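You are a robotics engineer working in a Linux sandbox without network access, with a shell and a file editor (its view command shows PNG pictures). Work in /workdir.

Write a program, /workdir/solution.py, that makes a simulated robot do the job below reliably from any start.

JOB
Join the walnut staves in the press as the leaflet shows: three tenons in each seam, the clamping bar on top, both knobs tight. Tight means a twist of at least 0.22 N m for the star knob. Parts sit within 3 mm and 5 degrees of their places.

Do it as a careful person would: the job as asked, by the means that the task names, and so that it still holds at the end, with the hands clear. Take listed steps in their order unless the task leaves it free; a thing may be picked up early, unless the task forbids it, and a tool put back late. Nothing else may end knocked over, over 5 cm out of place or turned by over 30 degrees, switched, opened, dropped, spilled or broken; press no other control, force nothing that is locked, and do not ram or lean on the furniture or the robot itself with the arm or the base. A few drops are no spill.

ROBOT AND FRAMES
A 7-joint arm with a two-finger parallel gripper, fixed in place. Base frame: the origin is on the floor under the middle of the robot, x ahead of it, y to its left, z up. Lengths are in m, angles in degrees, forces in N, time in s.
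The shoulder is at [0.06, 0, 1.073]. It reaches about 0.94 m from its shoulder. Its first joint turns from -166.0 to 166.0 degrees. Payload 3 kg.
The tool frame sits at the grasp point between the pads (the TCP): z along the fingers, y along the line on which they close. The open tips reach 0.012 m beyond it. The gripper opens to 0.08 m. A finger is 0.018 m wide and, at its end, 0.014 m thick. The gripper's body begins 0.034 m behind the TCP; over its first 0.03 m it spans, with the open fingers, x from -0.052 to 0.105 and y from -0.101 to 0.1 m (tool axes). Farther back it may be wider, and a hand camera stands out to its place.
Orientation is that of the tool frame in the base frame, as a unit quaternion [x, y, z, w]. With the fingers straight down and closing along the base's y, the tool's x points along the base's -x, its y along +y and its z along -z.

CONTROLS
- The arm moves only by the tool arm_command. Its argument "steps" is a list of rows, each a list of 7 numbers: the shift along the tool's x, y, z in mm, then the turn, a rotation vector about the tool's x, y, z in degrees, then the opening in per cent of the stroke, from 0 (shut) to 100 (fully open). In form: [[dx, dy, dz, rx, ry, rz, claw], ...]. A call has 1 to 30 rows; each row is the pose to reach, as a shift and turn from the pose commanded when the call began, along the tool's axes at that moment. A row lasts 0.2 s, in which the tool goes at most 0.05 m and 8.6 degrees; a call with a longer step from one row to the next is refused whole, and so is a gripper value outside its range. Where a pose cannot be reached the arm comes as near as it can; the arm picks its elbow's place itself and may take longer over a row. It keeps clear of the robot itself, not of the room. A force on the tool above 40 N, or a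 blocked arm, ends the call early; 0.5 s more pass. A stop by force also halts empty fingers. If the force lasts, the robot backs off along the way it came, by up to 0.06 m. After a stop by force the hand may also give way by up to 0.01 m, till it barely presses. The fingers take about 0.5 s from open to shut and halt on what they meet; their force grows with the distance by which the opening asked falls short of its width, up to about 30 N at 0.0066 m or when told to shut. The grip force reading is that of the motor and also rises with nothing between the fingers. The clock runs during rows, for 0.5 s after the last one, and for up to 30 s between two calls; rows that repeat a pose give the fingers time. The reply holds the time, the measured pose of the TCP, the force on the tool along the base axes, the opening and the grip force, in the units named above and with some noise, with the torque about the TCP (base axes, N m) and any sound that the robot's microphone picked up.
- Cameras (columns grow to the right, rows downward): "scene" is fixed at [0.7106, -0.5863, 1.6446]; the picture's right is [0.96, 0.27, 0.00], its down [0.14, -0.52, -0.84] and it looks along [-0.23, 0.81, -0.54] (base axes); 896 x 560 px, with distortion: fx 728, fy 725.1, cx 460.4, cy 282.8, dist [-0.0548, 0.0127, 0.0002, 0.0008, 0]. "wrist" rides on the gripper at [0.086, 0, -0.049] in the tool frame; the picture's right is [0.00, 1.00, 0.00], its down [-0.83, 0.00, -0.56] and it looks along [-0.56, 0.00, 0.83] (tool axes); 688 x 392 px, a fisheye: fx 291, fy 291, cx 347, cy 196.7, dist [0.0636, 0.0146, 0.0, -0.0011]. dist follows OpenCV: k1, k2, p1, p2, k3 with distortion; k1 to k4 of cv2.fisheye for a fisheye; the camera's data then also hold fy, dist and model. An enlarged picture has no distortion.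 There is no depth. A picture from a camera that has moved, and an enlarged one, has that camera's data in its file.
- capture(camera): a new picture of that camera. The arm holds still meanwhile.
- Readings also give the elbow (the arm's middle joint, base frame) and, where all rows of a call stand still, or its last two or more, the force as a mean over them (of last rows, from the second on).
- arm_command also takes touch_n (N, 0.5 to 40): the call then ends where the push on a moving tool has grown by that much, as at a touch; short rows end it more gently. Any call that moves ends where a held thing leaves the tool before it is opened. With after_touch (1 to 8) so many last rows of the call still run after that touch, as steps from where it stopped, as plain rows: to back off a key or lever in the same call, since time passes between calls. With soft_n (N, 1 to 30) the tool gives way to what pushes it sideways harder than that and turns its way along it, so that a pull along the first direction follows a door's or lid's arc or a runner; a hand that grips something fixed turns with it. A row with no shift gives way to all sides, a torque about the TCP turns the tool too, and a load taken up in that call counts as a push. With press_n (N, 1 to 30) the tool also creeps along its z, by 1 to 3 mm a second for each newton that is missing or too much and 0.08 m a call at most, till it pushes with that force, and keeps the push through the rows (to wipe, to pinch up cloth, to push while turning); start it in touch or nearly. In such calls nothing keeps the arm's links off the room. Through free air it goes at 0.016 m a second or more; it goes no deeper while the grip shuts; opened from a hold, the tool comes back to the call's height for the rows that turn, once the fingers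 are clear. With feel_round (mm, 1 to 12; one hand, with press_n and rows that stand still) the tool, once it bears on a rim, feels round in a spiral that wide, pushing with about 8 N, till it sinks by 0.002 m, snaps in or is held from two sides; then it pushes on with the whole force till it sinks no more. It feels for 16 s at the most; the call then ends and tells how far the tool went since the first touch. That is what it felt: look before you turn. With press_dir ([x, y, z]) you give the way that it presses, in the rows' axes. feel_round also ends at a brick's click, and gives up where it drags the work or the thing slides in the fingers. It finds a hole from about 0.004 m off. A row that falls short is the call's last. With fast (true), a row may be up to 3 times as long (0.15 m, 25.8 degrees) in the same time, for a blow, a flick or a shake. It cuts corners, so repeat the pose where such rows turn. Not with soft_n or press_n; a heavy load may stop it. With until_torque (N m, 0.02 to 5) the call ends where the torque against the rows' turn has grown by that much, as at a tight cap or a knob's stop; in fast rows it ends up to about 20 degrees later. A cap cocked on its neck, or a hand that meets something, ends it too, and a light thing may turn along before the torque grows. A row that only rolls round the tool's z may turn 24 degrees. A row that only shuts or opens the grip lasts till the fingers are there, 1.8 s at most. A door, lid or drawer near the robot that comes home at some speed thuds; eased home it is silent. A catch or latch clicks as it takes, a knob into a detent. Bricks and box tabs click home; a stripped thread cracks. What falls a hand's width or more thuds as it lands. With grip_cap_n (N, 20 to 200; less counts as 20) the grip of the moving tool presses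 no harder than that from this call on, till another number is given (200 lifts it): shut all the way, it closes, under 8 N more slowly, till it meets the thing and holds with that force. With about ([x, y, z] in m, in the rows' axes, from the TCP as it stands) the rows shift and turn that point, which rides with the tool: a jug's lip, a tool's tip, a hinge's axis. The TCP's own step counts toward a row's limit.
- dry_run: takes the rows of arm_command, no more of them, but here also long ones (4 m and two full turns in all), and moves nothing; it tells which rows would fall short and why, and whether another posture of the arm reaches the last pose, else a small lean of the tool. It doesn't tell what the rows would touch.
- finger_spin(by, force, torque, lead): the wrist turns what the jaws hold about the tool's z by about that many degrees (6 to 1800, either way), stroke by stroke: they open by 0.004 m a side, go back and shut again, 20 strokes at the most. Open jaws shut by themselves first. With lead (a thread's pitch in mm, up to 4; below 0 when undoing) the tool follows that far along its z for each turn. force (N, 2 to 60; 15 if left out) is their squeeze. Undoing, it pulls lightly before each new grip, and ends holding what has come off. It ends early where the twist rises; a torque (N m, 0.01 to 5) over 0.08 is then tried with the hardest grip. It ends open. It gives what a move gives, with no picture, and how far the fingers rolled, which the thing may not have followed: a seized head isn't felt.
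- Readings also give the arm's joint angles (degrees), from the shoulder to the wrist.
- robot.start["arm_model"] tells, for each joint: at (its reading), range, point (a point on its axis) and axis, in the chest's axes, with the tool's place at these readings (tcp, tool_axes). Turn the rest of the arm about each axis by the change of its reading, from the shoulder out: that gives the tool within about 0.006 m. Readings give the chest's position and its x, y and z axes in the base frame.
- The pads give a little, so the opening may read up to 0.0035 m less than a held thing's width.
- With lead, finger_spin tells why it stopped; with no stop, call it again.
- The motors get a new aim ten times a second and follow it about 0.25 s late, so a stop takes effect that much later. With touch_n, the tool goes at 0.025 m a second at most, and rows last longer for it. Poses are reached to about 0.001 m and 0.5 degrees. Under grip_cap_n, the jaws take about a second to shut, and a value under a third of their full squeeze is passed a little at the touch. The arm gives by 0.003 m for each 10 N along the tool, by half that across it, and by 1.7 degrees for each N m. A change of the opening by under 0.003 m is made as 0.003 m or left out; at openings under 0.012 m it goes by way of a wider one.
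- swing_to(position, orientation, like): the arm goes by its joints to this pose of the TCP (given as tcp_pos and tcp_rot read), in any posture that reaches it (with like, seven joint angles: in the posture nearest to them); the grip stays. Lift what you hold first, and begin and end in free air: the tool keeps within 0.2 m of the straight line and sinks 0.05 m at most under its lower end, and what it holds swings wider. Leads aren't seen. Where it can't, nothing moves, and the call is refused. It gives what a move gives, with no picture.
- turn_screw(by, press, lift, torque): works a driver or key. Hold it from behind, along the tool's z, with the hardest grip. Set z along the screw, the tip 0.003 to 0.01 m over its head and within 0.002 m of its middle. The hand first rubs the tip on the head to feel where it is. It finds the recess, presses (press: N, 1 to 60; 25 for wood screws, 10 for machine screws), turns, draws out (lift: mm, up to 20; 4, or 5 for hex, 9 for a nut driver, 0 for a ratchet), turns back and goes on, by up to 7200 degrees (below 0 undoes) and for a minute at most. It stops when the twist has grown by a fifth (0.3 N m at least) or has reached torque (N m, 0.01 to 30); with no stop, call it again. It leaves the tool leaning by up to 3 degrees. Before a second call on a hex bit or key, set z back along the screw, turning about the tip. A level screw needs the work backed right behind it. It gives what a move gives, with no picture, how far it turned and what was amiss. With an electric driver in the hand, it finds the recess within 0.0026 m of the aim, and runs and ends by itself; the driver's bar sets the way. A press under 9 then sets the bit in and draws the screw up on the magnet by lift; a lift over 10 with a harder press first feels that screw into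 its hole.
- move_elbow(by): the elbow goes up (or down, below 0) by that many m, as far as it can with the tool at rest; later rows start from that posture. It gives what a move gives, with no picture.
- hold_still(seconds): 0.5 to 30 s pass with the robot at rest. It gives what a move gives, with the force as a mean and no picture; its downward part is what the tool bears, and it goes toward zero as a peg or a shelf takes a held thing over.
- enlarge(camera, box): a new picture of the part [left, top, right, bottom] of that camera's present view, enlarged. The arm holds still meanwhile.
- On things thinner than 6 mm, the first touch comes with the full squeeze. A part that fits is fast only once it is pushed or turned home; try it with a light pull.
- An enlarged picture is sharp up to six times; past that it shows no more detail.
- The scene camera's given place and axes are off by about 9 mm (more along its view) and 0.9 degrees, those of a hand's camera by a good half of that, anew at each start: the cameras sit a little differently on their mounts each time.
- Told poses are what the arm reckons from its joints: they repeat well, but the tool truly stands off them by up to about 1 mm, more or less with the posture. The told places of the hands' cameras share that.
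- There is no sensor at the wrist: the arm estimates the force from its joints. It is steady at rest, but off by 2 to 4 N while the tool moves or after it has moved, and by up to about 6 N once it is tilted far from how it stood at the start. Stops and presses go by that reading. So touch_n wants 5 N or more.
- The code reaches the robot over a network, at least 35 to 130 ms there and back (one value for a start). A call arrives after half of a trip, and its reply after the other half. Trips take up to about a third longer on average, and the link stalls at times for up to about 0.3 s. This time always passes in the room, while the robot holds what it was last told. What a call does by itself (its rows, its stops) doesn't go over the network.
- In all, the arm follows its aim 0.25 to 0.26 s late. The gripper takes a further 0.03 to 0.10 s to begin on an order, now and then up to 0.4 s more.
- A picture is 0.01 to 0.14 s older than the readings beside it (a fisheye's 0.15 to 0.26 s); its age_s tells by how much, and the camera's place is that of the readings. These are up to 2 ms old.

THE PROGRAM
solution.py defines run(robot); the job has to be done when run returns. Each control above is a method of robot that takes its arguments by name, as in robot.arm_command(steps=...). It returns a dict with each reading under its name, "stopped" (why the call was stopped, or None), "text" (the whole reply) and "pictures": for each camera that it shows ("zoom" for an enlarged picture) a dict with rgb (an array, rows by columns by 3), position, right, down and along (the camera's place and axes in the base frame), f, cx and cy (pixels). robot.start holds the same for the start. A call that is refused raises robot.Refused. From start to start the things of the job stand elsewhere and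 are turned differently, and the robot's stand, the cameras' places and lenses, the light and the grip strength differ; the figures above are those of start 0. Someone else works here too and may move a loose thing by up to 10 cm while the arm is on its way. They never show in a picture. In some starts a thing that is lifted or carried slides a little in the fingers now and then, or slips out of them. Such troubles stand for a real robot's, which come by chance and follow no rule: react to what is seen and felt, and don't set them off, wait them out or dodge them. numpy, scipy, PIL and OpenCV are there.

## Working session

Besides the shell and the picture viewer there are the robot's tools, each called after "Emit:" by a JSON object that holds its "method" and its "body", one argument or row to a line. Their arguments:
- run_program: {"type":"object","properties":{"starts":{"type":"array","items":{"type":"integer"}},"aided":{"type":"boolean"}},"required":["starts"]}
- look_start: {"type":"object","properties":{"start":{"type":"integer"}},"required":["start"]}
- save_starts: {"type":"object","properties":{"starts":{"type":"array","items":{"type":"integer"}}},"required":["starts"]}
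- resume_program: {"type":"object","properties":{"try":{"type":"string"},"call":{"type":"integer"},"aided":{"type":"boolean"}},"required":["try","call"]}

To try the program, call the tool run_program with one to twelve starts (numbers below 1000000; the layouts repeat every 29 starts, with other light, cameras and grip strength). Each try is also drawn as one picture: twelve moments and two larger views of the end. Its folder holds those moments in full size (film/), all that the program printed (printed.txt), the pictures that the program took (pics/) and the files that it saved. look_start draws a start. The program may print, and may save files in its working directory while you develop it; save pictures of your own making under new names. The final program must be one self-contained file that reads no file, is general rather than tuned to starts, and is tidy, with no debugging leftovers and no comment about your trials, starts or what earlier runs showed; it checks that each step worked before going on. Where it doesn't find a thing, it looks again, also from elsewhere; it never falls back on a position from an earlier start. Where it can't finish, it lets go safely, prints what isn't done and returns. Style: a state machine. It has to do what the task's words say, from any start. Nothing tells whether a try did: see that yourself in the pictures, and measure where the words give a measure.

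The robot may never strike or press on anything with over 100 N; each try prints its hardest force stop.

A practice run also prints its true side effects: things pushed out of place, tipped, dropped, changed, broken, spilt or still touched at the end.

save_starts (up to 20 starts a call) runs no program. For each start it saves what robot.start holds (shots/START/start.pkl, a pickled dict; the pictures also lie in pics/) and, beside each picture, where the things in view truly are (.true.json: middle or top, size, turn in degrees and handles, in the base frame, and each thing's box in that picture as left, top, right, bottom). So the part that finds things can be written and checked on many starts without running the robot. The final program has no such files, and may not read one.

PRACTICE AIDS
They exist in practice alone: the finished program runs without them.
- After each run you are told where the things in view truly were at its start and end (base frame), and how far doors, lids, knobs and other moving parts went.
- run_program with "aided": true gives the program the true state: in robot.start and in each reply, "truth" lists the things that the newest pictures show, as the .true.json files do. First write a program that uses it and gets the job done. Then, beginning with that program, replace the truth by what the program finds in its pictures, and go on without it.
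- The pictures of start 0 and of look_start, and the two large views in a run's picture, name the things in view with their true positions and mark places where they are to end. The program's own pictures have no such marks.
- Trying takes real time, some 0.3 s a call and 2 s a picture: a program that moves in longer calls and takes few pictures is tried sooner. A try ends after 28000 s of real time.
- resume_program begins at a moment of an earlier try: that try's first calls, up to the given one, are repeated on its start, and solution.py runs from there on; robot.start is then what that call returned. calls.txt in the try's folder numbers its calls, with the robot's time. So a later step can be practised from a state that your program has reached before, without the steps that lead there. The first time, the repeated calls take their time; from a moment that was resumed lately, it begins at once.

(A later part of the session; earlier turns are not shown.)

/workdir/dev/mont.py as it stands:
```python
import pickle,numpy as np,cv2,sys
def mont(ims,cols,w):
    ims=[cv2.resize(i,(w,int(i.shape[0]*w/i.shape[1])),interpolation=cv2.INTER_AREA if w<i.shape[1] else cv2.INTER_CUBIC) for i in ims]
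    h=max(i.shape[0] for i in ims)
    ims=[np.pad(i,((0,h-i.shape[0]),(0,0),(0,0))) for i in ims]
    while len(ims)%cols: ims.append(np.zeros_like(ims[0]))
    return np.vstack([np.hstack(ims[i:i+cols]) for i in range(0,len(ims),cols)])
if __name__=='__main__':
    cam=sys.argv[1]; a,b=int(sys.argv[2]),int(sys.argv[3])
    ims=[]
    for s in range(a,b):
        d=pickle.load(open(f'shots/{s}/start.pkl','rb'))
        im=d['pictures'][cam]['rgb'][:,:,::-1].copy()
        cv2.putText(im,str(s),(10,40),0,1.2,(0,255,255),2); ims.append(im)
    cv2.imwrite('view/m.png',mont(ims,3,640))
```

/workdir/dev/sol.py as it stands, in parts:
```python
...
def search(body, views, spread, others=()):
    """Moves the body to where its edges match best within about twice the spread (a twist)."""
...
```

```bash
cd /workdir; cat src/75_look.py
```

```text
# ---------------------------------------------------------------- looking about

VIEW_SLACK = (0.3 * MM,) * 3 + (0.03,) * 3
FIXED = (1e-6,) * 3 + (1e-4,) * 3
IN_HAND = (5 * MM, 0.5 * MM, 3 * MM, 1.0, 2.0, 1.0)
GOOD_FIT = 0.55


def find_press(arm, eyes):
    """Swings the hand round at a safe height till the wrist camera shows the press; gives it and that view."""
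    chain, shape = arm.chain, press_shape()
    first = chain.polar(arm.pose[:3, 3])[0]
    for distance, offset in itertools.product((0.64, 0.52), (0, -40, 40, -80, 80, -120, 120)):
        bearing = first + offset
        spot = upright(*chain.from_polar(bearing, distance, TABLE), bearing)
        station = eyes.facing(spot[:3, 3], 0.55, bearing + 180, 28 if distance > 0.6 else 16)
        if abs(bearing) > 150 or chain.solve(station) is None:
            continue
        arm.run_freely(chain.sweep(arm.pose, station, round_shoulder=True), rest=3)
        arm.set_elbow(0.0)
        view = eyes.shoot(box_points(spot, (0.35, 0.3, 0)))
        plan = Plan([view], maple, spot, (0.45, 0.6), [TABLE + PRESS_HEIGHT], 3 * MM)
        for pose in plan.rectangles(PRESS_LENGTH, PRESS_WIDTH, 3):
            press = Body(shape, pose)
            search(press, [view], (6 * MM, 6 * MM, 3 * MM, 0.2, 0.2, 1.5))
            refine({press: (press.pose.copy(), (20 * MM, 20 * MM, 5 * MM, 0.08, 0.08, 10.0))}, [view])
            share, count = agreement(press, [view], tolerance=1.5 * MM)
            if share > 0.7 and count > 0.3 * len(shape.point):
                press.pose = upright(*press.pose[:2, 3], TABLE + PRESS_HEIGHT, yaw_of(press.pose))
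                if apply(inverse(press.pose), chain.shoulder)[1] > 0:
                    press.pose = press.pose @ turn(z=180)
                return press, view
    raise Trouble("the press was not found")


class Lookout:
    """Takes the wrist camera to where it sees well, and keeps what is known of the bench up to date."""

    def __init__(self, arm, eyes, planner):
        self.arm, self.eyes, self.planner, self.bench = arm, eyes, planner, planner.bench

    def view_from(self, station, points):
        self.arm.travel(self.planner.route(self.arm, station))
        return self.eyes.shoot(points)

    def stations(self, target, distances, yaws, slants):
        """The tool poses with room about them, from which the wrist camera faces a target."""
        room = Room(self.arm.chain, self.bench.obstacles())
        for distance, yaw, slant in itertools.product(distances, yaws, slants):
            tool = self.eyes.facing(target, distance, yaw, slant)
            if room.admits([tool], Arm.FULL_OPENING, self.bench.held, gap=0.015):
                yield tool

    def outward(self, target, *offsets):
        """The hand's yaws at which the wrist camera looks away from the robot at a target, or aslant of that."""
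        return self.arm.chain.polar(target)[0] + 180 + np.array(offsets)

    def calibrate(self, far_view):
        """Finds the true mounts of both cameras, and the press's pose, from pictures of the press."""
        press, eyes, chain, views = self.bench.press, self.eyes, self.arm.chain, [far_view]
        stations = [press.pose @ upright(0, 0, 0.35, yaw) @ FINGERS_DOWN for yaw in (0, 90, 180, 270)]
        for station in sorted((tool for tool in stations if chain.solve(tool) is not None), key=chain.roll):
            self.arm.travel(self.planner.route(self.arm, station))
            views += [eyes.shoot(box_points(press.pose @ shift(end * 0.11), (0.1, 0.055, 0.01))) for end in (1, -1)]
        for view in views:
            lock_on(view, press, (9 * MM, 9 * MM, 6 * MM, 0.4, 0.4, 0.8))
        refine({press: (press.pose.copy(), (15 * MM, 15 * MM, 0.5 * MM, 0.05, 0.05, 2.0))}, views,
               reaches=(3 * MM, 1.5 * MM, 1 * MM, 0.6 * MM), mount=eyes.mount["wrist"], slack=VIEW_SLACK)
        if min(agreement(press, [view])[0] for view in views[1:]) < 0.65:
            eyes.mount["wrist"].error = np.eye(4)
            raise Trouble("the pictures of the press do not agree")
        view = eyes.shoot(box_points(press.pose @ shift(z=0.13), (0.23, 0.08, 0.16)), "scene")
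        lock_on(view, press, (12 * MM,) * 3 + (0.5,) * 3)
        refine({press: (press.pose.copy(), FIXED)}, [view], reaches=(3 * MM, 2 * MM, 1 * MM), mount=view.mount, slack=FIXED)
        eyes.scene_is_sure = agreement(press, [view], tolerance=0.8 * MM)[0] > 0.6

    def survey(self):
        """Checks all loose things against new pictures and finds those that are missing, from other sides if need be."""
        bench, views = self.bench, []
        for back, aslant, slants in ((0.0, 0, (28, 20, 12, 36, 44)), (0.08, 45, (14, 22, 30, 40)), (-0.08, -45, (22, 14, 30, 40))):
            spots = [bench.press.pose @ shift(along, back, -PRESS_HEIGHT) for along in np.linspace(-0.42, 0.42, 5)]
            for spot in spots[::1 if bench.local(self.arm.pose)[0, 3] < 0 else -1]:
                yaws = self.outward(spot[:3, 3], aslant, aslant / 2, 0)
                for station in itertools.islice(self.stations(spot[:3, 3], (0.55, 0.65), yaws, slants), 1):
                    views.append(self.view_from(station, box_points(spot, (0.22, 0.25, 0.03))))
            self.find_leaflet(views)
            self.take_stock(views)
            for stave in [part for part in bench.loose if part.kind is MORTISED_STAVE]:
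                self.identify(stave)
            if bench.rack:
                self.inspect_rack()
            if not bench.missing():
                return
        raise Trouble("not found: " + ", ".join(kind.name for kind in bench.missing()))

    def find_leaflet(self, views):
        """The leaflet leans at the back of the bench, where the hand has to keep clear of it."""
        bench, trials = self.bench, []
        if bench.leaflet and agreement(bench.leaflet, views, bench.in_view(bench.leaflet), tolerance=2 * MM)[0] > 0.5:
            return
        shape = leaflet_shape()
        for along in np.arange(-0.42, 0.43, 0.035):
            leaflet = Body(shape, bench.press.pose @ shift(along) @ LEAFLET_LINE)
            near = sorted(views, key=lambda view: -view.sees(apply(leaflet.pose, shape.point)).sum())[:2]
            search(leaflet, near, (12 * MM, 4 * MM, 7 * MM, 0.2, 1.5, 0.9))
            refine({leaflet: (leaflet.pose.copy(), (20 * MM,) * 3 + (1.0, 3.0, 3.0))}, near, reaches=(5 * MM, 3 * MM))
            trials.append((agreement(leaflet, near, tolerance=2 * MM)[0], leaflet))
        share, leaflet = max(trials, key=lambda trial: trial[0])
        bench.leaflet = leaflet if share > 0.5 else None

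    def take_stock(self, views):
        bench = self.bench
        for part in [part for part in (*bench.loose, bench.rack) if part and part.kind is not TENON]:
            if fit_standing(part, views, bench.in_view(part), doubt=2 * MM, tolerance=1 * MM) < GOOD_FIT:
                bench.forget(part)
        missing, area = bench.missing(), (bench.press.pose @ shift(0, 0.06), (0.62, 0.33))
        staves = sum(missing[kind] for kind in STAVES) - sum(part.kind is MORTISED_STAVE for part in bench.loose)
        found = find_parts(LAST_STAVE, staves, views, *area, bench.in_view())
        bench.loose += found
        for stave in found:
            if mortise_darkness(stave, views, bench.in_view(stave)) > 0.25:
                stave.become(MORTISED_STAVE)
                fit_standing(stave, views, bench.in_view(stave), doubt=2 * MM)
        if not bench.rack:
            bench.rack = next(iter(find_parts(RACK, 1, views, *area, bench.in_view())), None)
        for kind in (BAR, KNOB):
            bench.loose += find_parts(kind, missing[kind], views, *area, bench.in_view())

    def identify(self, stave):
        """Chalk ticks mark the edges that have mortises: an inner stave has them along its lower edge too."""
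        middle, ratios = stave.middle()[:3, 3], []
        blocks = [(thing.pose, thing.shape.solids) for thing in self.bench.things()]
        ticks = tick_points(stave, True)[:, 0, 20]
        yaws = [yaw_of(stave.pose) + side + aslant for aslant in (0, 30, -30, 55, -55) for side in (90, -90)]
        stations = list(self.stations(middle, (0.3, 0.4), yaws, (36, 24, 48)))
        stations.sort(key=lambda tool: behind_blocks(self.eyes.camera_pose("wrist", tool)[:3, 3], ticks, blocks).sum())
        for _ in range(4):
            if not stations:
                break
            view = self.view_from(stations[0], stave.outline(0.005))
            stations = [tool for tool in stations if np.linalg.norm(tool[:3, 3] - stations[0][:3, 3]) > 0.1]
            if fit_standing(stave, [view], self.bench.in_view(stave), doubt=3 * MM) < GOOD_FIT:
                break
            ratios += tick_ratios(stave, view, self.bench.in_view(stave))
            if len(ratios) >= 2 and not 0.25 < np.median(ratios) < 0.55:
                stave.become(INNER_STAVE if np.median(ratios) > 0.4 else FIRST_STAVE)
                return
        self.bench.forget(stave)

    def inspect_rack(self):
        """Finds which way round the rack stands and which of its slots hold a tenon."""
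        bench, trials = self.bench, []
        middle = bench.rack.pose[:3, 3]
        stations = self.stations(middle, (0.26, 0.36, 0.46), self.outward(middle, 0, 40, -40), (18, 28, 8, 40))
        views = [self.view_from(station, bench.rack.outline(0.02)) for station in itertools.islice(stations, 1)]
        pose = bench.rack.pose
        bench.forget(bench.rack)
        for yaw in (0, 90):
            rack = Part(RACK, pose @ turn(z=yaw))
            tenons = [Part(TENON, rack.pose @ slot) for slot in RACK_SLOTS]
            trials.append((fit_standing(rack, views, bench.in_view() + tenons), rack))
        quality, rack = max(trials, key=lambda trial: trial[0])
        if quality > GOOD_FIT:
            tenons = [Part(TENON, rack.pose @ slot) for slot in RACK_SLOTS]
            bench.rack = rack
            bench.loose += tenons
            for tenon in tenons:
                if fit_standing(tenon, views, bench.in_view(tenon), doubt=0.7 * MM, tolerance=0.4 * MM) < GOOD_FIT:
                    bench.forget(tenon)

    def end_views(self, part, yaw):
        """Close views of both ends of a long part, if possible with the hand at the given yaw."""
        ends = [part.pose @ shift(side * (part.kind.length / 2 - 0.012)) for side in (1, -1)]
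        views = []
        for end in sorted(ends, key=lambda end: np.linalg.norm((end - self.arm.pose)[:3, 3])):
            stations = self.stations(end[:3, 3], (0.22, 0.3, 0.4), yaw + np.array([0, 90, -90, 180]), (22, 34, 10))
            views += [self.view_from(station, box_points(end, (0.04, 0.035, 0.02))) for station in itertools.islice(stations, 1)]
        return views

    def confirm(self, part, views):
        """Measures a loose part from close above it, with any other views. Tells whether it is still about where it was."""
        bench, before = self.bench, part.pose.copy()
        views = [*views, self.eyes.shoot(part.outline(0.012))]
        if fit_standing(part, views, bench.in_view(part), doubt=3 * MM) < GOOD_FIT:
            part.pose = before
            return False
        if bench.in_rack(part):
            for other in [bench.rack, *(other for other in bench.loose if other is not part and bench.in_rack(other))]:
                other.pose = shift(*(part.pose[:2, 3] - before[:2, 3])) @ other.pose
        return True

    def measure_load(self, *more_points):
        """Measures how the held part lies between the fingers; gives the view, which also holds the other points."""
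        part, arm = self.bench.held, self.arm
        outline = part.outline(0.004)
        outline[:, 0] = np.clip(outline[:, 0], -0.04, 0.075)
        view = self.eyes.shoot(np.vstack([apply(arm.pose, outline), *more_points]))
        before = part.pose
        slides = itertools.product((0, 6, -6, 12, -12), (0, 5, 10, -5), (0, 7, -7, 15, -15))
        for along, down, pitch in sorted(slides, key=np.linalg.norm):
            part.pose = shift(along * MM, 0, down * MM) @ turn(y=pitch) @ before
            search(part, [view], (2 * MM, 0.4 * MM, 1.5 * MM, 0.3, 1.5, 0.3))
            refine({part: (part.pose.copy(), IN_HAND)}, [view])
            share, count = agreement(part, [view])
            if share > 0.75 and count > 20:
                return view
        part.pose = before
        raise Trouble(f"the {part.kind.name} cannot be made out in the hand")

    def measure_ends(self):
        """The wrist camera does not see the ends of a long part in the hand; the scene camera may."""
        part, others = self.bench.held, self.bench.things()
        if not self.eyes.scene_is_sure:
            return
        view = self.eyes.shoot(apply(self.arm.pose, part.outline(0.03)), "scene")
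        trials = []
        for along in sorted(np.arange(-0.112, 0.113, 0.016), key=abs):
            trial = Body(part.shape, part.pose @ shift(along), held=True)
            search(trial, [view], (5 * MM, 0.4 * MM, 0.4 * MM, 0, 0, 0), others)
            refine({trial: (trial.pose.copy(), (10 * MM, 0.6 * MM, 0.6 * MM, 0.1, 0.1, 0.1))}, [view], others)
            share, count = agreement(trial, [view], others, "end", 0.7 * MM)
            if share > 0.7 and count > 12:
                along = (inverse(part.pose) @ trial.pose)[0, 3]
                if abs(along) > 2.5 * MM:
                    part.pose = part.pose @ shift(along)
                return

    def measure_built(self, part, seat):
        """Measures a part that has been set in the press, from another side if need be; tells whether it is seated."""
        others, prior = self.bench.in_view(part), (3 * MM, 3 * MM, 1.5 * MM, 0.5, 0.5, 1.0)
        stations = self.stations(seat[:3, 3], (0.25, 0.35), self.outward(seat[:3, 3], 0, 45, -45), (22, 34, 44))
        part.pose = seat
        for station in itertools.chain([None], itertools.islice(stations, 1)):
            view = self.eyes.shoot(part.outline(0.006)) if station is None else self.view_from(station, part.outline(0.006))
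            search(part, [view], (1 * MM,) * 3 + (0.3,) * 3, others)
            refine({part: (part.pose.copy(), prior)}, [view], others)
            off = twist_of(inverse(seat) @ part.pose)
            if quality_of(part, [view], others) > GOOD_FIT and np.all(np.abs(off) < (6 * MM, 3 * MM, 4.5 * MM, 4, 4, 4)):
                return True
            part.pose = seat
        return False

    def measure_knob(self, knob, place):
        """Measures the height and the turn of a knob on its rod; tells whether it is there."""
        others, trials = self.bench.in_view(knob), []
        view = self.eyes.shoot(knob.outline(0.008))
        for yaw in (0, 20, 40):
            trial = Part(KNOB, upright(*(self.bench.press.pose @ place)[:2, 3], knob.pose[2, 3], yaw_of(knob.pose) + yaw))
            search(trial, [view], (0.7 * MM, 0.7 * MM, 1.5 * MM, 0, 0, 6.0), others)
            refine({trial: (trial.pose.copy(), (1 * MM, 1 * MM, 3 * MM, 0.1, 0.1, 20.0))}, [view], others)
            trials.append((quality_of(trial, [view], others), trial.pose))
        quality, pose = max(trials, key=lambda trial: trial[0])
        if quality > GOOD_FIT:
            knob.pose = pose
        return quality > GOOD_FIT
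```

```bash
cd /workdir; cat src/80_job.py; cat dev/devrun.py; cat dev/stub.py; cat dev/lg; cat dev/snap.py; cat dev/ed.py
```

```text
# ---------------------------------------------------------------- the job

SEAT_PUSH = 15.0
SEATED = 2.5 * MM
THREAD_PITCH = 1.25 * MM
SPIN_TWIST, ENOUGH_TWIST, AMPLE_TWIST = 0.3, 0.33, 0.45
MOST_TROUBLES, MOST_STATES = 30, 500


class Job:
    """The state machine. Each state is a method that does one thing, checks it and returns the next state."""

    def __init__(self, robot):
        self.robot = robot
        self.arm = Arm(robot)
        self.eyes = Eyes(robot, self.arm)
        self.bench = self.planner = self.lookout = self.errand = self.seat_pose = None
        self.troubles = self.misses = 0
        self.tight = False

    def run(self, state):
        for count in itertools.count():
            if count == MOST_STATES or self.troubles > MOST_TROUBLES:
                state = self.give_up
            try:
                state = state()
            except (Trouble, self.robot.Refused) as trouble:
                print(f"Trouble in state {state.__name__}: {trouble}")
                self.troubles += 1
                state = None if state == self.give_up else self.recover
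            if state is None:
                return self.report()

    def go(self, goal, swivel=0.0):
        self.arm.travel(self.planner.route(self.arm, goal, swivel))

    # ------------------------------------------------------------ finding things

    def calibrate(self):
        press, view = find_press(self.arm, self.eyes)
        planner = Planner(self.arm.chain, Bench(press, self.arm.chain.shoulder))
        lookout = Lookout(self.arm, self.eyes, planner)
        lookout.calibrate(view)
        self.bench, self.planner, self.lookout = planner.bench, planner, lookout
        return self.survey

    def survey(self):
        self.lookout.survey()
        return self.choose

    def choose(self):
        if len(self.bench.built) == len(STEPS):
            return self.tighten
        self.errand = self.planner.next_errand()
        if not self.errand:
            raise Trouble(f"the hand cannot get at the {STEPS[len(self.bench.built)][0].name}")
        return self.approach

    # ------------------------------------------------------------ taking a part

    def approach(self):
        part, grip = self.errand.part, self.errand.grip
        tool = grip.on(part.pose)
        self.arm.opening = grip.opening
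        plain = part.kind in (BAR, LAST_STAVE) and self.errand.way == SEAT
        views = self.lookout.end_views(part, yaw_of(tool)) if plain else []
        self.go(raised(tool, LOOK_HEIGHT[part.kind]), self.errand.swivel)
        if not self.lookout.confirm(part, views):
            self.bench.forget(part)
            raise Trouble(f"the {part.kind.name} is not where it was")
        return self.grasp if self.planner.still_takes(self.errand) else self.choose

    def grasp(self):
        arm, part, grip = self.arm, self.errand.part, self.errand.grip
        tool = grip.on(part.pose)
        if arm.touch(raised(tool, 0.04), tool) > 2.5 * MM:
            raise Trouble(f"something is in the way of the grip on the {part.kind.name}")
        arm.set_opening(0.0, rows=3)
        if not self.grips(part):
            arm.set_opening(grip.opening)
            raise Trouble(f"the fingers missed the {part.kind.name}")
        self.bench.take(part, arm.pose @ inverse(grip.lean))
        self.misses = 0
        return self.slide if self.errand.way == SLIDE else self.lift

    def grips(self, part):
        return -3.5 * MM < self.arm.width - GRIP_WIDTH[part.kind] < (6 if part.kind is KNOB else 2) * MM

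    def check_grip(self):
        if not self.grips(self.bench.held):
            raise Trouble(f"the {self.bench.held.kind.name} has left the fingers")

    def lift(self):
        self.arm.move(raised(self.arm.pose, 0.03), rest=2, stride=0.015)
        self.check_grip()
        self.lookout.measure_load()
        return self.carry

    def carry(self):
        errand, part = self.errand, self.bench.held
        if self.misses > 2:
            errand.way, errand.goal = CARRY, None
        self.planner.destination(errand, self.arm.pose)
        height = SEAT_DEPTH[part.kind] + 2 * HOVER if errand.way == SEAT else 0.04
        self.go(raised(errand.goal @ inverse(part.pose), height), errand.goal_swivel)
        self.check_grip()
        return self.aim if errand.way == SEAT else self.set_down

    # ------------------------------------------------------------ moving a part on the bench

    def slide(self):
        tool = self.errand.goal @ inverse(self.bench.held.pose)
        self.arm.touch(raised(self.arm.pose, SLIDE_LIFT), raised(tool, SLIDE_LIFT), tool, force=12.0)
        self.let_go(self.bench.loose)
        return self.choose

    def set_down(self):
        part = self.bench.held
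        self.lookout.measure_load()
        tool = self.errand.goal @ inverse(part.pose)
        self.arm.touch(raised(tool, 0.03), raised(tool, -4 * MM), force=6.0)
        if self.arm.pose[2, 3] > tool[2, 3] + 4 * MM:
            raise Trouble(f"the place for the {part.kind.name} is not free")
        self.let_go(self.bench.loose)
        return self.choose

    def let_go(self, among):
        """Opens the fingers and draws the hand up to where it sees the part."""
        arm, part = self.arm, self.bench.held
        self.bench.put(arm.pose, among)
        arm.set_opening(arm.width + 0.014, rows=3)
        arm.move(raised(arm.pose, LOOK_HEIGHT[part.kind]), rest=3, stride=0.03)

    # ------------------------------------------------------------ seating a part

    def aim(self):
        """Measures the part in the hand, and its seat if the same picture shows that."""
        arm, bench, part = self.arm, self.bench, self.bench.held
        seat = bench.local(self.errand.goal)
        support, place = (bench.press, np.eye(4)) if part.kind in (BAR, KNOB) else bench.support()
        if part.kind is TENON:
            view = self.lookout.measure_load(box_points(self.errand.goal @ shift(z=-TENON_OUT), (0.05, 0.02, 0.005)))
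            support = Body(support.shape, support.pose.copy())
            refine({support: (support.pose.copy(), (1 * MM, 1 * MM, 0.5 * MM, 0.1, 0.1, 0.2))}, [view],
                   bench.in_view(bench.support()[0]))
        elif part.kind is KNOB:
            views, tool = [], arm.pose
            for roll in (90, 0):
                arm.roll(twist_of(inverse(arm.pose) @ tool @ turn(z=roll))[5], rest=3)
                views.append(self.lookout.measure_load(box_points(self.errand.goal @ shift(z=-0.025), (0.012, 0.012, 0.015))))
            support = Body(support.shape, support.pose.copy())
            refine({support: (support.pose.copy(), (2 * MM, 2 * MM, 1 * MM, 0.01, 0.01, 0.01))}, views, [part])
        else:
            self.lookout.measure_load()
            self.lookout.measure_ends()
        if abs(wrap(yaw_of(bench.local(support.pose)))) > 90:
            place = place @ turn(z=180)
        self.seat_pose = support.pose @ inverse(place) @ seat
        return self.seat

    def seat(self):
        arm, part = self.arm, self.bench.held
        tool, depth = self.seat_pose @ inverse(part.pose), SEAT_DEPTH[part.kind]
        self.misses += 1
        if not Room(arm.chain, self.bench.obstacles()).admits(column_over(tool, depth), arm.width, gap=-2 * MM, swivel=arm.swivel):
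            return self.carry
        arm.move(raised(tool, depth + HOVER), rest=3)
        arm.touch(raised(tool, depth + 0.5 * HOVER), raised(tool, -3 * MM))
        self.check_grip()
        if arm.pose[2, 3] > tool[2, 3] + SEATED / 2:
            arm.press(6.0 if part.kind is KNOB else SEAT_PUSH, -UP, rows=12)
        if arm.pose[2, 3] > tool[2, 3] + SEATED:
            arm.press(10.0, -UP, feel_round=3)
        self.check_grip()
        if arm.pose[2, 3] > tool[2, 3] + (2 * SEATED if part.kind is TENON else SEATED):
            raise Trouble(f"the {part.kind.name} does not go down into its seat")
        if part.kind is KNOB:
            return self.run_down
        self.let_go(self.bench.built)
        return self.check_seat

    def check_seat(self):
        """Staves with mortises are known by what is measured here, the other parts by their seats."""
        bench, part = self.bench, self.bench.built[-1]
        if not self.lookout.measure_built(part, self.seat_pose):
            bench.built.pop()
            raise Trouble(f"the {part.kind.name} does not sit in its place")
        if "mortise" not in part.shape.tag:
            part.pose = self.seat_pose
        return self.choose

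    # ------------------------------------------------------------ the knobs

    def run_down(self):
        """Starts a knob on its thread, tries it with a light pull, and spins it down till it is a turn short of the bar."""
        arm, bench = self.arm, self.bench
        arm.roll(120)
        self.check_grip()
        tool = arm.pose
        if arm.touch(raised(tool, 6 * MM), force=7.0) < 2 * MM:
            raise Trouble("the knob has not taken the thread")
        arm.move(tool)
        bench.put(tool, bench.built)
        knob = bench.built[-1]
        gap = (STEPS[-1][1] - STEPS[BAR_STEP][1])[2, 3] - KNOB_HEIGHT - THREAD_PITCH * 4 / 3
        for _ in range(2):
            if self.spin(180 * gap / THREAD_PITCH):
                break
        knob.pose = raised(knob.pose, arm.pose[2, 3] - tool[2, 3])
        self.leave_knob()
        return self.check_knob

    def spin(self, angle):
        """Spins the knob between the fingers; tells whether its twist has risen to the tight one."""
        self.arm.note(self.robot.finger_spin(by=angle, force=20, torque=SPIN_TWIST, lead=THREAD_PITCH / MM))
        self.arm.opening = KNOB_CLEAR
        if self.arm.stopped and "twist" not in self.arm.stopped:
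            raise Trouble(f"the knob does not spin: {self.arm.stopped}")
        return bool(self.arm.stopped)

    def leave_knob(self):
        self.arm.set_opening(KNOB_CLEAR)
        self.arm.move(raised(self.arm.pose, LOOK_HEIGHT[KNOB]), rest=3, stride=0.03)

    def check_knob(self):
        bench, knob = self.bench, self.bench.built[-1]
        if not self.lookout.measure_knob(knob, STEPS[len(bench.built) - 1][1]):
            bench.built.pop()
            raise Trouble("the knob is not on its rod")
        return self.choose

    def reach_knob(self, knob):
        """Brings the open fingers round a knob on its rod, square to two pairs of its lobes."""
        self.arm.opening = KNOB_CLEAR
        tool, swivel = self.planner.spin_grip(knob)
        self.go(raised(tool, LOOK_HEIGHT[KNOB]), swivel)
        if not self.lookout.measure_knob(knob, self.bench.local(knob.pose)):
            raise Trouble("the knob cannot be made out on its rod")
        tool, swivel = self.planner.spin_grip(knob)
        if self.arm.touch(raised(tool, 0.03), tool) > 2.5 * MM:
            raise Trouble("something is in the way of the knob")

    def tighten(self):
        """Spins both knobs on, till their twist rises."""
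        for knob in self.bench.built[:BAR_STEP:-1]:
            self.reach_knob(knob)
            rose = any(self.spin(1080) for _ in range(3))
            self.leave_knob()
            if not rose:
                raise Trouble("the knob does not get tight")
        return self.prove

    def prove(self):
        """Gives each knob a last slow bit of a turn, and reads the twist that this takes."""
        arm = self.arm
        for knob in self.bench.built[BAR_STEP + 1:]:
            self.reach_knob(knob)
            unloaded = np.mean([arm.twist_after(angle) for angle in (-2, -2, 2, 2)])
            arm.set_opening(0.0, rows=3)
            twists = []
            while len(twists) < 14 and not (len(twists) > 2 and np.median(twists[-3:]) > AMPLE_TWIST):
                twists.append(arm.twist_after(2.0) - unloaded)
            print("twist", np.round(twists, 2))
            self.leave_knob()
            if np.median(sorted(twists)[-5:]) < ENOUGH_TWIST:
                return self.tighten
        self.tight = True
        return self.retire

    # ------------------------------------------------------------ troubles and the end

    def recover(self):
        """Draws the hand out of whatever happened, and goes on with the part or looks at the bench anew."""
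        arm, bench = self.arm, self.bench
        if not bench:
            return self.calibrate
        if bench.held and not self.grips(bench.held):
            bench.held = None
        if bench.held:
            arm.touch(raised(arm.pose, SEAT_DEPTH[bench.held.kind] + HOVER), force=15.0)
            return self.lift
        arm.set_opening(max(arm.opening, arm.width + 0.01))
        if arm.pose[2, 3] < 1.1:
            arm.touch(raised(arm.pose, 0.05), force=15.0)
        return self.survey

    def give_up(self):
        """Sets down what the hand holds."""
        if self.bench and self.bench.held:
            self.arm.touch(at_height(self.arm.pose, TABLE), force=6.0)
            self.let_go(self.bench.loose)
        return None

    def retire(self):
        """Takes the hand clear of the work."""
        chain = self.arm.chain
        bearing = chain.polar(self.bench.press.pose[:3, 3])[0]
        self.go(upright(*chain.from_polar(bearing, 0.38, 1.17), bearing + 180) @ FINGERS_DOWN)
        return None

    def report(self):
        left = [kind.name for kind, _ in STEPS[len(self.bench.built) if self.bench else 0:]]
        if left:
            print("Not fitted:", ", ".join(left))
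        print("The panel is joined and both knobs are tight." if self.tight else "The knobs are not tight.")


def run(robot):
    job = Job(robot)
    job.run(job.calibrate)
"""dev harness: logging, snapshots, resume"""
import sys,os,io,pickle,time,traceback,functools
import numpy as np, cv2
import rec, sol, dbg
from sol import *
from dbg import mm, overlay
KINDS={k.name:k for k in vars(sol).values() if isinstance(k,Kind)}
LOG=open('log.txt','w')
class G: robot=None; job=None; base=0; t=0; reply={}; depth=0; quiet=0
def ncalls(): return G.base+len(G.robot.calls)
def log(*a): print(f'[{ncalls()} {G.t:.0f}s]',*a,file=LOG,flush=True)
class Pk(pickle.Pickler):
    def persistent_id(s,o):
        if o is G.robot: return 'robot'
        if isinstance(o,Kind): return 'K'+o.name
        if isinstance(o,Shape):
            for k in KINDS.values():
                if k.shape is o: return 'S'+k.name
class Un(pickle.Unpickler):
    def persistent_load(s,i): return G.robot if i=='robot' else KINDS[i[1:]] if i[0]=='K' else KINDS[i[1:]].shape
def loc(p):
    b=G.job.bench or getattr(G,'bench',None)
    return np.round(mm(twist_of(b.local(p) if b else p)),1)
def pos(part):
    if part.held: return 'held',np.round(mm(twist_of(G.job.errand.grip.hold@part.pose)),2)
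    return loc(part.pose)
def describe(e):
    g=e.grip; tw=twist_of(inverse(turn(z=yaw_of(g.hold))@FINGERS_DOWN)@g.hold)
    return f'{e.way} {e.part.kind.name} at {loc(e.part.pose)} o{g.hold[0,3]*1000:.0f} d{-g.hold[2,3]*1000:.0f} p{tw[4]:.0f} l{twist_of(g.lean)[3]:.0f} open{g.opening*1000:.0f} sw{e.swivel:.0f}/{e.goal_swivel:.0f} cost{g.cost:.1f} -> {loc(e.goal)}'
def after(owner,name,fn):
    if not hasattr(owner,name): return
    f=getattr(owner,name)
    @functools.wraps(f)
    def w(*a,**k):
        r=f(*a,**k)
        try: fn(r,*a,**k)
        except Exception: log('LOGERR',name,traceback.format_exc())
        return r
    setattr(owner,name,w)
def save(name,view,bodies,others=()):
    os.makedirs('ov',exist_ok=True); cv2.imwrite(f'ov/{ncalls()}_{name}.jpg',overlay(view,bodies,others))
def install():
    def noted(r,arm,reply):
        G.t=reply['time_s']; G.reply=reply
        if G.robot.calls and G.job and (reply['stopped'] or reply.get('heard')): log('      stop:',(reply['stopped'] or '')[:150],'heard:',reply.get('heard'),'F',reply['force'],'w',reply['width'],'at',loc(arm.pose)[:3])
    after(Arm,'note',noted)
    def shot(v,*a,**k): G.view=v
    after(Eyes,'shoot',shot)
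    def bench(r,b,*a): G.bench=b
    after(Bench,'__init__',bench)
    after(Arm,'touch',lambda r,arm,*g,**k: log('    touch',np.round(mm(twist_of(inverse(g[-1])@arm.pose)),1),'F',G.reply['force'],'w',arm.width))
    after(Arm,'press',lambda r,arm,*g,**k: log('    press',k,np.round(mm(twist_of(inverse(G.job.seat_pose)@arm.pose@G.job.bench.held.pose)),1) if G.job.bench.held and G.job.seat_pose is not None else '','F',G.reply['force'],'w',arm.width))
    after(Lookout,'calibrate',lambda r,s,v: log('    mounts',{k:np.round(mm(twist_of(m.error)),1) for k,m in s.eyes.mount.items()},s.eyes.scene_is_sure,mm(twist_of(s.bench.press.pose))))
    after(Lookout,'find_leaflet',lambda r,s,v: log('    leaflet',s.bench.leaflet and loc(s.bench.leaflet.pose)))
    after(Lookout,'take_stock',lambda r,s,v: [log('    stock',p.kind.name,loc(p.pose),round(quality_of(p,v,s.bench.in_view(p),MM),2)) for p in [*s.bench.loose,s.bench.rack] if p and not s.bench.in_rack(p)])
    after(sol,'tick_ratios',lambda r,st,v,o: (log('    ticks',np.round(r,2)),save('id',v,[st],o)))
    after(Lookout,'inspect_rack',lambda r,s: log('    rack',s.bench.rack and loc(s.bench.rack.pose),[round(quality_of(p,[G.view],s.bench.in_view(p),0.4*MM),2) for p in s.bench.loose if p.kind is TENON]))
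    def conf(r,s,p,*a): o=s.bench.in_view(p); log('    confirm',r,loc(p.pose),round(quality_of(p,[G.view],o),2)); save('confirm',G.view,[p],o)
    after(Lookout,'confirm',conf)
    def load(r,s,*a,**k): p=s.bench.held; log('    load',pos(p)[1],np.round(agreement(p,[G.view]),2),'w',s.arm.width); save('load',G.view,[p])
    after(Lookout,'measure_load',load)
    def ends(r,s): p=s.bench.held; log('    ends',pos(p)[1],np.round(agreement(p,[G.view],s.bench.things(),'end',0.7*MM),2)); save('ends',G.view,[p],s.bench.things())
    after(Lookout,'measure_ends',ends)
    def built(r,s,p,*a): log('    built',loc(p.pose),r,round(quality_of(p,[G.view],s.bench.in_view(p)),2)); save('built',G.view,[p],s.bench.in_view(p))
    after(Lookout,'measure_built',built); after(Lookout,'measure_knob',built)
    after(Planner,'next_errand',lambda r,s: log('    errand',r and describe(r)))
    try:
        import devmore; devmore.install(sys.modules[__name__])
    except ImportError: pass
    for name,f in list(vars(Job).items()):
        if callable(f) and f.__code__.co_argcount==1 and name not in('report','check_grip'):
            def make(name,f):
                @functools.wraps(f)
                def w(s):
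                    if G.depth: return f(s)
                    os.makedirs('snap',exist_ok=True)
                    with open(f'snap/{ncalls()}_{name}.pkl','wb') as o: Pk(o).dump((s,name,ncalls()))
                    t=time.process_time(); log(name); G.depth=1
                    try: return f(s)
                    except (Trouble,G.robot.Refused) as e: log('TROUBLE',name,e); raise
                    finally:
                        G.depth=0
                        if time.process_time()-t>6: log(f'    cpu {time.process_time()-t:.0f}s')
                        if G.stop and G.stop(s,name): raise SystemExit
                return w
            setattr(Job,name,make(name,f))
def load_snap(path):
    return Un(open(path,'rb')).load()
def main(robot,snap=None,stop=None,hook=None):
    G.robot=r=rec.Recorder(robot); G.stop=stop; install()
    try:
        if snap:
            job,name,G.base=load_snap(snap); G.job=job; job.arm.note(robot.start) if 'tcp_pos' in robot.start else None
            name=(hook and hook(job)) or name
            job.run(getattr(job,name))
        else:
            G.job=job=Job(r); job.run(job.calibrate)
    except SystemExit: print('stopped on purpose')
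    except Exception: traceback.print_exc(file=sys.stdout); log(traceback.format_exc())
    finally: r.save(); print('sim time',G.t)
import sys; sys.path.insert(0,'/workdir/dev')
def run(robot):
    import devrun; devrun.main(robot,stop=lambda job,name: job.troubles>=3)
#!/bin/bash
# lg run [from-call] [to-call] [grep]: compact log
f=$(ls -d /workdir/runs/$1* | head -1)/log.txt
awk -v a=${2:-0} -v b=${3:-99999} '{n=substr($1,2)+0; if ($0 !~ /^\[[0-9]/ || (n>=a && n<=b)) print}' $f | sed 's/np.float64//g; s/  */ /g; s/\[ /[/g; s/ \]/]/g; s/-0\.\([] ]\)/0\1/g; s/\.\([] ]\)/\1/g' | grep -E "${4:-.}" | cut -c1-${W:-190}
"""offline: load a snapshot of a run"""
import sys,os,pickle,glob
sys.path.insert(0,'/workdir/dev')
from dbg import *
KINDS={k.name:k for k in vars(sol).values() if isinstance(k,Kind)}
class Un(pickle.Unpickler):
    def persistent_load(s,i): return None if i=='robot' else KINDS[i[1:]] if i[0]=='K' else KINDS[i[1:]].shape
def snap(run,name): return Un(open(glob.glob(f'/workdir/runs/{run}/snap/{name}*')[0],'rb')).load()[0]
def calls(run): return pickle.load(open(f'/workdir/runs/{run}/rec.pkl','rb'))[1]
def show(run,a,b):
    C=calls(run)
    for i in range(a-1,b):
        n,kw,c=C[i]
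        print(i+1,n,{k:(v if k!='steps' else (len(v),np.round(v[-1],1))) for k,v in kw.items() if k not in('orientation','press_dir')},*([c.get('tcp_pos'),c.get('joint angles'),c.get('force'),(c.get('stopped') or '')[:60]] if isinstance(c,dict) else [c]))
def sub(f,a,b,n=1):
    f='/workdir/'+f; t=open(f).read(); assert a in t,(f,a); assert n==0 or t.count(a)==1,(f,a,t.count(a)); open(f,'w').write(t.replace(a,b))
def cut(f,a,b,new=''):
    """replace from the start of a up to (not including) b; b=None -> end"""
    f='/workdir/'+f; t=open(f).read(); i=t.index(a); j=len(t) if b is None else t.index(b,i+1); open(f,'w').write(t[:i]+new+t[j:])
```

View /workdir/start0/pics/000_scene.png

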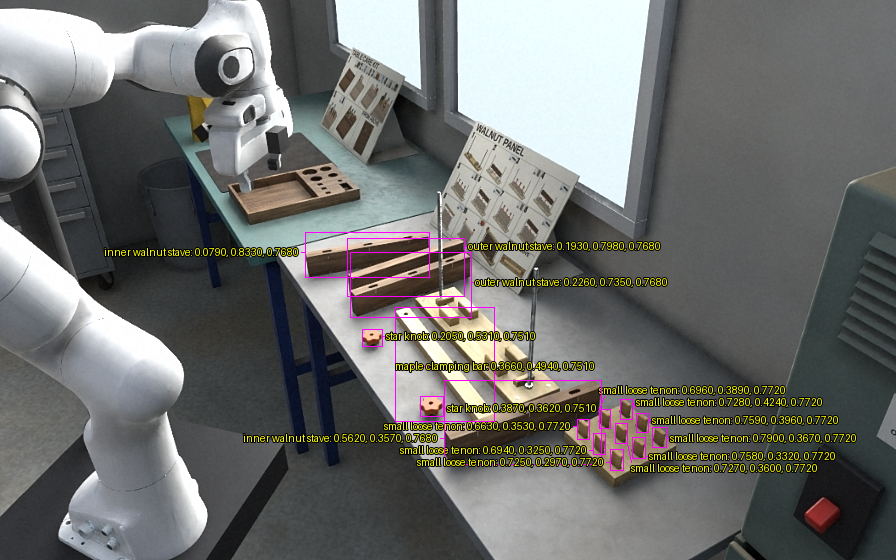

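```bash
cd /workdir; ls runs | tail -20; ls dev; dev/lg 018_start34 230 400 | head -70
```

```text
010_start2
011_start2
012_start2
013_start2
014_start2
015_start13
015_start17
016_start17
017_start0
017_start13
017_start28
017_start3
018_start32
018_start34
018_start36
018_start38
018_start41
018_start48
018_start55
018_start57
__pycache__
base0.py
both.sh
cal.py
col.py
common.py
dbg.py
devrun.py
dims.py
ed.py
exp1.py
exp2.py
exp3.py
layouts.pkl
layouts.py
layouts2.py
leaf.py
lg
m0.pkl
meas0.py
meas1.py
meas2.py
meas3.py
mont.py
rec.py
rec2.pkl
show1.py
show2.py
show3.py
snap.py
sol.py
stats.py
stats2.py
stub.py
stub_bar.py
t_plan.py
t_survey.py
t_why.py
[230 467s] check_seat
[231 467s] built [1.2 0.2 166.7 0 0 -0.4] True 1.0
[231 467s] choose
[231 467s] errand seat tenon at [308.2 65.3 34.6 -0.1 -0.1 166.2] o0 d4 p0 l0 open22 sw70/0 cost0.0 -> [-100 0 187.2 0 0 0]
[231 467s] approach
[241 486s] confirm True [307.7 66.1 34.5 -0.1 -0.1 166.8] 0.98
[241 486s] grasp
[242 490s] touch [0 0.3 -0.2 0 -0.3 0.3] F [-1.4, 0.1, 1.1] w 0.0218
[243 491s] lift
[245 493s] load [-0.9 -0.5 -1.42 0.88 -0.4 0.21] [1 59] w 0.0073
[245 493s] carry
[254 510s] aim
[255 510s] load [-0.69 -0.42 -1.34 0.35 -0.62 0.2] [0.98 58] w 0.0073
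[255 510s] seat
[257 514s] stop: stopped in row 11: the force on the tool changed by as much as was asked; the commanded pose now lies on the row's line, as far along as the tool got heard: None F [-1.6, 1.
[257 514s] touch [0.3 -0.6 -3.1 -0.1 -0.1 0.2] F [-1.6, 1.1, 1.4] w 0.0073
[259 518s] check_seat
[260 518s] built [-98.1 1.7 187.1 0.2 -0.3 -0.9] True 1.0
[260 518s] choose
[260 518s] errand seat tenon at [296.7 19.6 34.6 -0.1 -0.1 166.5] o0 d4 p0 l0 open22 sw50/0 cost0.0 -> [0 0 187.2 0 0 180]
[260 518s] approach
[266 533s] confirm True [296.6 19.4 34.4 -0.1 -0.1 166.8] 0.99
[266 533s] grasp
[267 537s] touch [0 -0.4 0.4 0 0 0.2] F [0.6, -0.1, 0.2] w 0.0214
[268 539s] lift
[270 540s] load [-1.27 -0.42 -1.54 0.23 -0.15 -0.23] [1 60] w 0.0073
[270 540s] carry
[275 551s] aim
[276 551s] load [-0.91 -0.38 -1.32 0.06 -0.14 -0.03] [1 60] w 0.0073
[276 551s] seat
[278 555s] stop: stopped in row 11: the force on the tool changed by as much as was asked; the commanded pose now lies on the row's line, as far along as the tool got heard: None F [-1.5, 0.
[278 555s] touch [0 0.2 -3.1 0.1 -0.1 0.1] F [-1.5, 0.6, 0.7] w 0.0073
[280 558s] check_seat
[281 558s] built [1.3 0.9 187.1 0.4 0.2 179.3] True 0.92
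[281 558s] choose
[281 558s] errand seat tenon at [285.6 -27 34.5 -0.1 -0.1 166.5] o0 d4 p0 l0 open22 sw25/0 cost0.0 -> [100 0 187.2 0 0 0]
[281 558s] approach
[287 572s] confirm True [288 -28.6 34.4 -0.1 -0.1 166.8] 0.96
[287 572s] grasp
[288 576s] touch [0.1 -0.5 0.1 0 -0.2 0.2] F [-1.3, 0.4, 0.7] w 0.0214
[289 577s] lift
[291 579s] load [0.98 0.33 -1.44 0.42 0.01 -0.3] [1 67] w 0.0073
[291 579s] carry
[296 591s] aim
[297 591s] load [0.84 0.34 -1.36 0.27 0.15 -0.31] [0.98 66] w 0.0073
[297 591s] seat
[299 595s] stop: stopped in row 11: the force on the tool changed by as much as was asked; the commanded pose now lies on the row's line, as far along as the tool got heard: None F [-2.4, 0.
[299 595s] touch [-0.3 0.1 -3.5 0.3 0.1 -0.2] F [-2.4, 0.3, 0.5] w 0.0073
[301 598s] check_seat
[302 598s] built [101.2 -0.3 187.1 -0.3 0.2 -0.1] True 0.93
[302 598s] choose
[302 598s] errand seat last outer stave at [-335.2 -36.2 37.8 0 0.1 96] o0 d16 p0 l0 open38 sw0/0 cost0.0 -> [0 0 224 0 0 0]
[302 598s] approach
[313 620s] confirm True [-334.4 -36.2 36.8 0 0.2 95.7] 1.0
[313 620s] grasp
[314 625s] touch [0.5 0.1 0 0.3 0.1 -0.3] F [-0.8, 0.9, -0.7] w 0.0384
[315 627s] lift
[317 628s] load [-1.77 -0.42 -0.16 -0.33 0.09 0.09] [1 58] w 0.0239
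[317 628s] carry
[319 636s] aim
[320 636s] load [-1.78 -0.54 -0.41 -0.36 -0.08 0.26] [1 58] w 0.0239
[321 636s] ends [2.08 -0.52 -0.4 -0.36 -0.08 0.26] [0.19 40]
[321 636s] seat
[323 640s] stop: stopped in row 7: the force on the tool changed by as much as was asked; the commanded pose now lies on the row's line, as far along as the tool got heard: None F [-1.3, 0.4
[323 640s] touch [-0.4 -0.7 -21.5 0.3 0.1 0.3] F [-1.3, 0.4, -1.7] w 0.0239
[324 643s] press {'rows': 12} [-0.4 1.1 18.1 0.6 -0.2 -0.3] F [-2.0, -0.5, 12.8] w 0.0239
[325 660s] press {'feel_round': 3} [-1.7 -1.2 18.1 0.4 0 0] F [0.4, -2.8, 5.1] w 0.0239
[325 660s] TROUBLE seat the last outer stave does not go down into its seat
[325 660s] recover
[326 662s] touch [-1.7 0.5 3.6 -0.2 0 -0.1] F [-0.2, 0.9, -3.6] w 0.0239
```

```bash
cd /workdir; cat > dev/slides.py <<'E'
import re,glob,sys,numpy as np
for f in sorted(sum([glob.glob(f'/workdir/runs/{p}*/log.txt') for p in sys.argv[1:]],[])):
    kind=None; last=None
    for l in open(f):
        m=re.search(r'errand (\w+) (.*?) at',l)
        if m: kind=m.group(2); last=np.zeros(6)
        m=re.search(r'^\[(\d+) .*load \[(.*?)\]',l)
        if m:
            v=np.array(m.group(2).split(),float); d=v-last; last=v
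            if np.abs(d[:3]).max()>2.4 or np.abs(d[3:]).max()>2.5: print(f.split('/')[3],m.group(1),kind,np.round(d,1))
E
python3 dev/slides.py 018 017_start0 017_start13 017_start3 015 | head -60
```

```text
015_start17 174 tenon [-1.3 -0.2 -2.8  0.6 -0.5 -0.1]
017_start0 248 tenon [ 2.5  0.4  0.1  0.2 -0.5  0.4]
017_start0 255 tenon [-2.4 -0.5 -3.1  0.3  2.2 -0.6]
017_start13 176 tenon [ 0.2  0.  -2.8 -0.5  0.1  0.2]
017_start3 293 tenon [ 0.1  0.  -2.6 -0.5  0.  -0.1]
017_start3 311 tenon [ 0.4 -0.  -2.5 -0.2  0.1  0.1]
017_start3 392 knob [-4.2 -0.5 -1.2  0.2 -1.8  2.4]
018_start32 63 knob [-0.1 -0.4 -0.3  2.6 -4.8 -0.4]
018_start34 328 last outer stave [ 3.9  0.   0.   0.  -0.2  0. ]
018_start36 129 knob [-0.7  0.5 -0.2 -2.6 -5.1 -0.5]
018_start36 408 last outer stave [-2.5 -0.  -0.  -0.   0.1  0. ]
018_start55 104 tenon [ 0.1  0.  -2.6 -0.6 -0.  -0.4]
018_start55 209 tenon [ 3.  -0.4 -0.9  0.2 -0.7 -1. ]
018_start57 225 inner stave [ 2.6  0.2 -7.3  0.4  4.5  0.1]
018_start57 238 inner stave [ -2.8  -0.    8.4  -0.  -13.7   0.1]
```

```bash
cd /workdir; dev/lg 018_start57 215 250 | cut -c1-150; ls runs/018_start57/ov | grep -E "^2[23]"
```

```text
[215 466s] built [100.1 0 131.3 -0.1 0.3 -179.9] True 0.94
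[215 466s] choose
[215 466s] errand seat inner stave at [359.2 187.1 37.5 0.2 0.1 16.2] o-36 d8 p22 l35 open56 sw50/0 cost12.5 -> [0 0 168 0 0 0]
[215 466s] cpu 12s
[215 466s] approach
[221 494s] confirm True [359.8 187.2 38.4 0.2 0.1 16.2] 0.91
[221 494s] grasp
[222 499s] touch [-0.5 0.5 -0.4 -0.3 -0.1 0] F [-2.0, 0.0, 0.3] w 0.0564
[223 500s] lift
[225 502s] load [2.58 0.21 -7.29 0.37 4.46 0.06] [1 70] w 0.024
[225 502s] carry
[237 525s] aim
[238 525s] load [-0.2 0.17 1.08 0.36 -9.21 0.18] [0.76 70] w 0.024
[239 525s] ends [11.76 0.2 3.02 0.36 -9.21 0.18] [0.82 40]
[239 525s] seat
[241 531s] touch [0.1 0.7 -3.1 0.2 0 -0.1] F [-1.9, -1.9, 3.3] w 0.024
[243 535s] check_seat
[244 535s] built [0.1 -0.2 167.3 0.1 0 -0.1] True 1.0
[244 535s] choose
[244 535s] errand seat tenon at [319.8 -62 35.1 0 -0.2 165.6] o0 d4 p0 l0 open22 sw0/0 cost0.0 -> [-100 0 187.2 0 0 0]
[244 535s] approach
[249 549s] confirm True [319.6 -61.3 34.9 0 -0.2 166.2] 0.99
[249 549s] grasp
[250 553s] touch [0.1 0.3 -0.1 -0.3 0 -0.3] F [-0.3, -1.0, 1.4] w 0.0218
221_confirm.jpg
225_load.jpg
238_load.jpg
239_ends.jpg
```

```bash
cd /workdir; sed -n 1,80p dev/dbg.py; python3 - <<'E'
import cv2,numpy as np
a=[cv2.imread(f'/workdir/runs/018_start57/ov/{n}.jpg') for n in ('225_load','238_load')]
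h=min(x.shape[0] for x in a); cv2.imwrite('/workdir/view/a.jpg',np.hstack([cv2.resize(x,(600,600)) for x in a]))
E
```

```text
import numpy as np, cv2, pickle, sys
sys.path.insert(0,'/workdir/dev')
import sol
from sol import *
from mont import mont
np.set_printoptions(precision=3,suppress=True,linewidth=170)
def overlay(view,bodies,others=(),up=1):
    im=view.rgb[:,:,::-1].copy()
    if up!=1: im=cv2.resize(im,None,fx=up,fy=up,interpolation=cv2.INTER_CUBIC)
    for b in bodies:
        oth=[o for o in (*bodies,*others) if o is not b]
        if view.lens.model:
            pose=view.in_camera(b); i,loc=b.shape.facing(inverse(pose)[:3,3]); px=view.lens.project(apply(pose,loc)); ok=np.ones(len(px),bool)
        else:
            s=EdgeScan(view,b,oth,1.5*MM)
            if not s.count: continue
            pose=view.in_camera(b); i,loc=b.shape.facing(inverse(pose)[:3,3])
            px=view.lens.project(apply(pose,loc[np.isin(i,s.index)])); ok=s.matched(0.35*MM)
        for p,o in zip(px,ok):
            if abs(p).max()<5000: cv2.circle(im,tuple(int(v) for v in np.rint(((p+.5)*up-.5)*16)),24,(0,255,0) if o else (255,0,255),-1,cv2.LINE_AA,4)
    return im
def mm(t): t=np.array(t,float).copy(); t[:3]*=1000; return t
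def ortho(view,frame,z,xr,yr,res):
    xs=np.arange(xr[0],xr[1],res)+res/2; ys=np.arange(yr[1],yr[0],-res)-res/2
    X,Y=np.meshgrid(xs,ys); P=apply(frame,np.stack([X,Y,0*X],-1)); P[...,2]=z
    px=view.pixels(P); im=sample(view.rgb,px)[:,:,::-1].copy(); im[~view.lens.inside(px)]=0
    return im
def grid(im,xr,yr,res,step):
    for k in range(int(np.ceil(xr[0]/step)),int(xr[1]/step)+1):
        c=int((k*step-xr[0])/res); im[::4,min(c,im.shape[1]-1)]=(255,255,0); cv2.putText(im,f'{k*step*1000:.0f}',(c+1,10),0,0.35,(255,255,0))
    for k in range(int(np.ceil(yr[0]/step)),int(yr[1]/step)+1):
        c=int((yr[1]-k*step)/res); im[min(c,im.shape[0]-1),::4]=(255,255,0); cv2.putText(im,f'{k*step*1000:.0f}',(1,c-1),0,0.35,(255,255,0))
    return im
```

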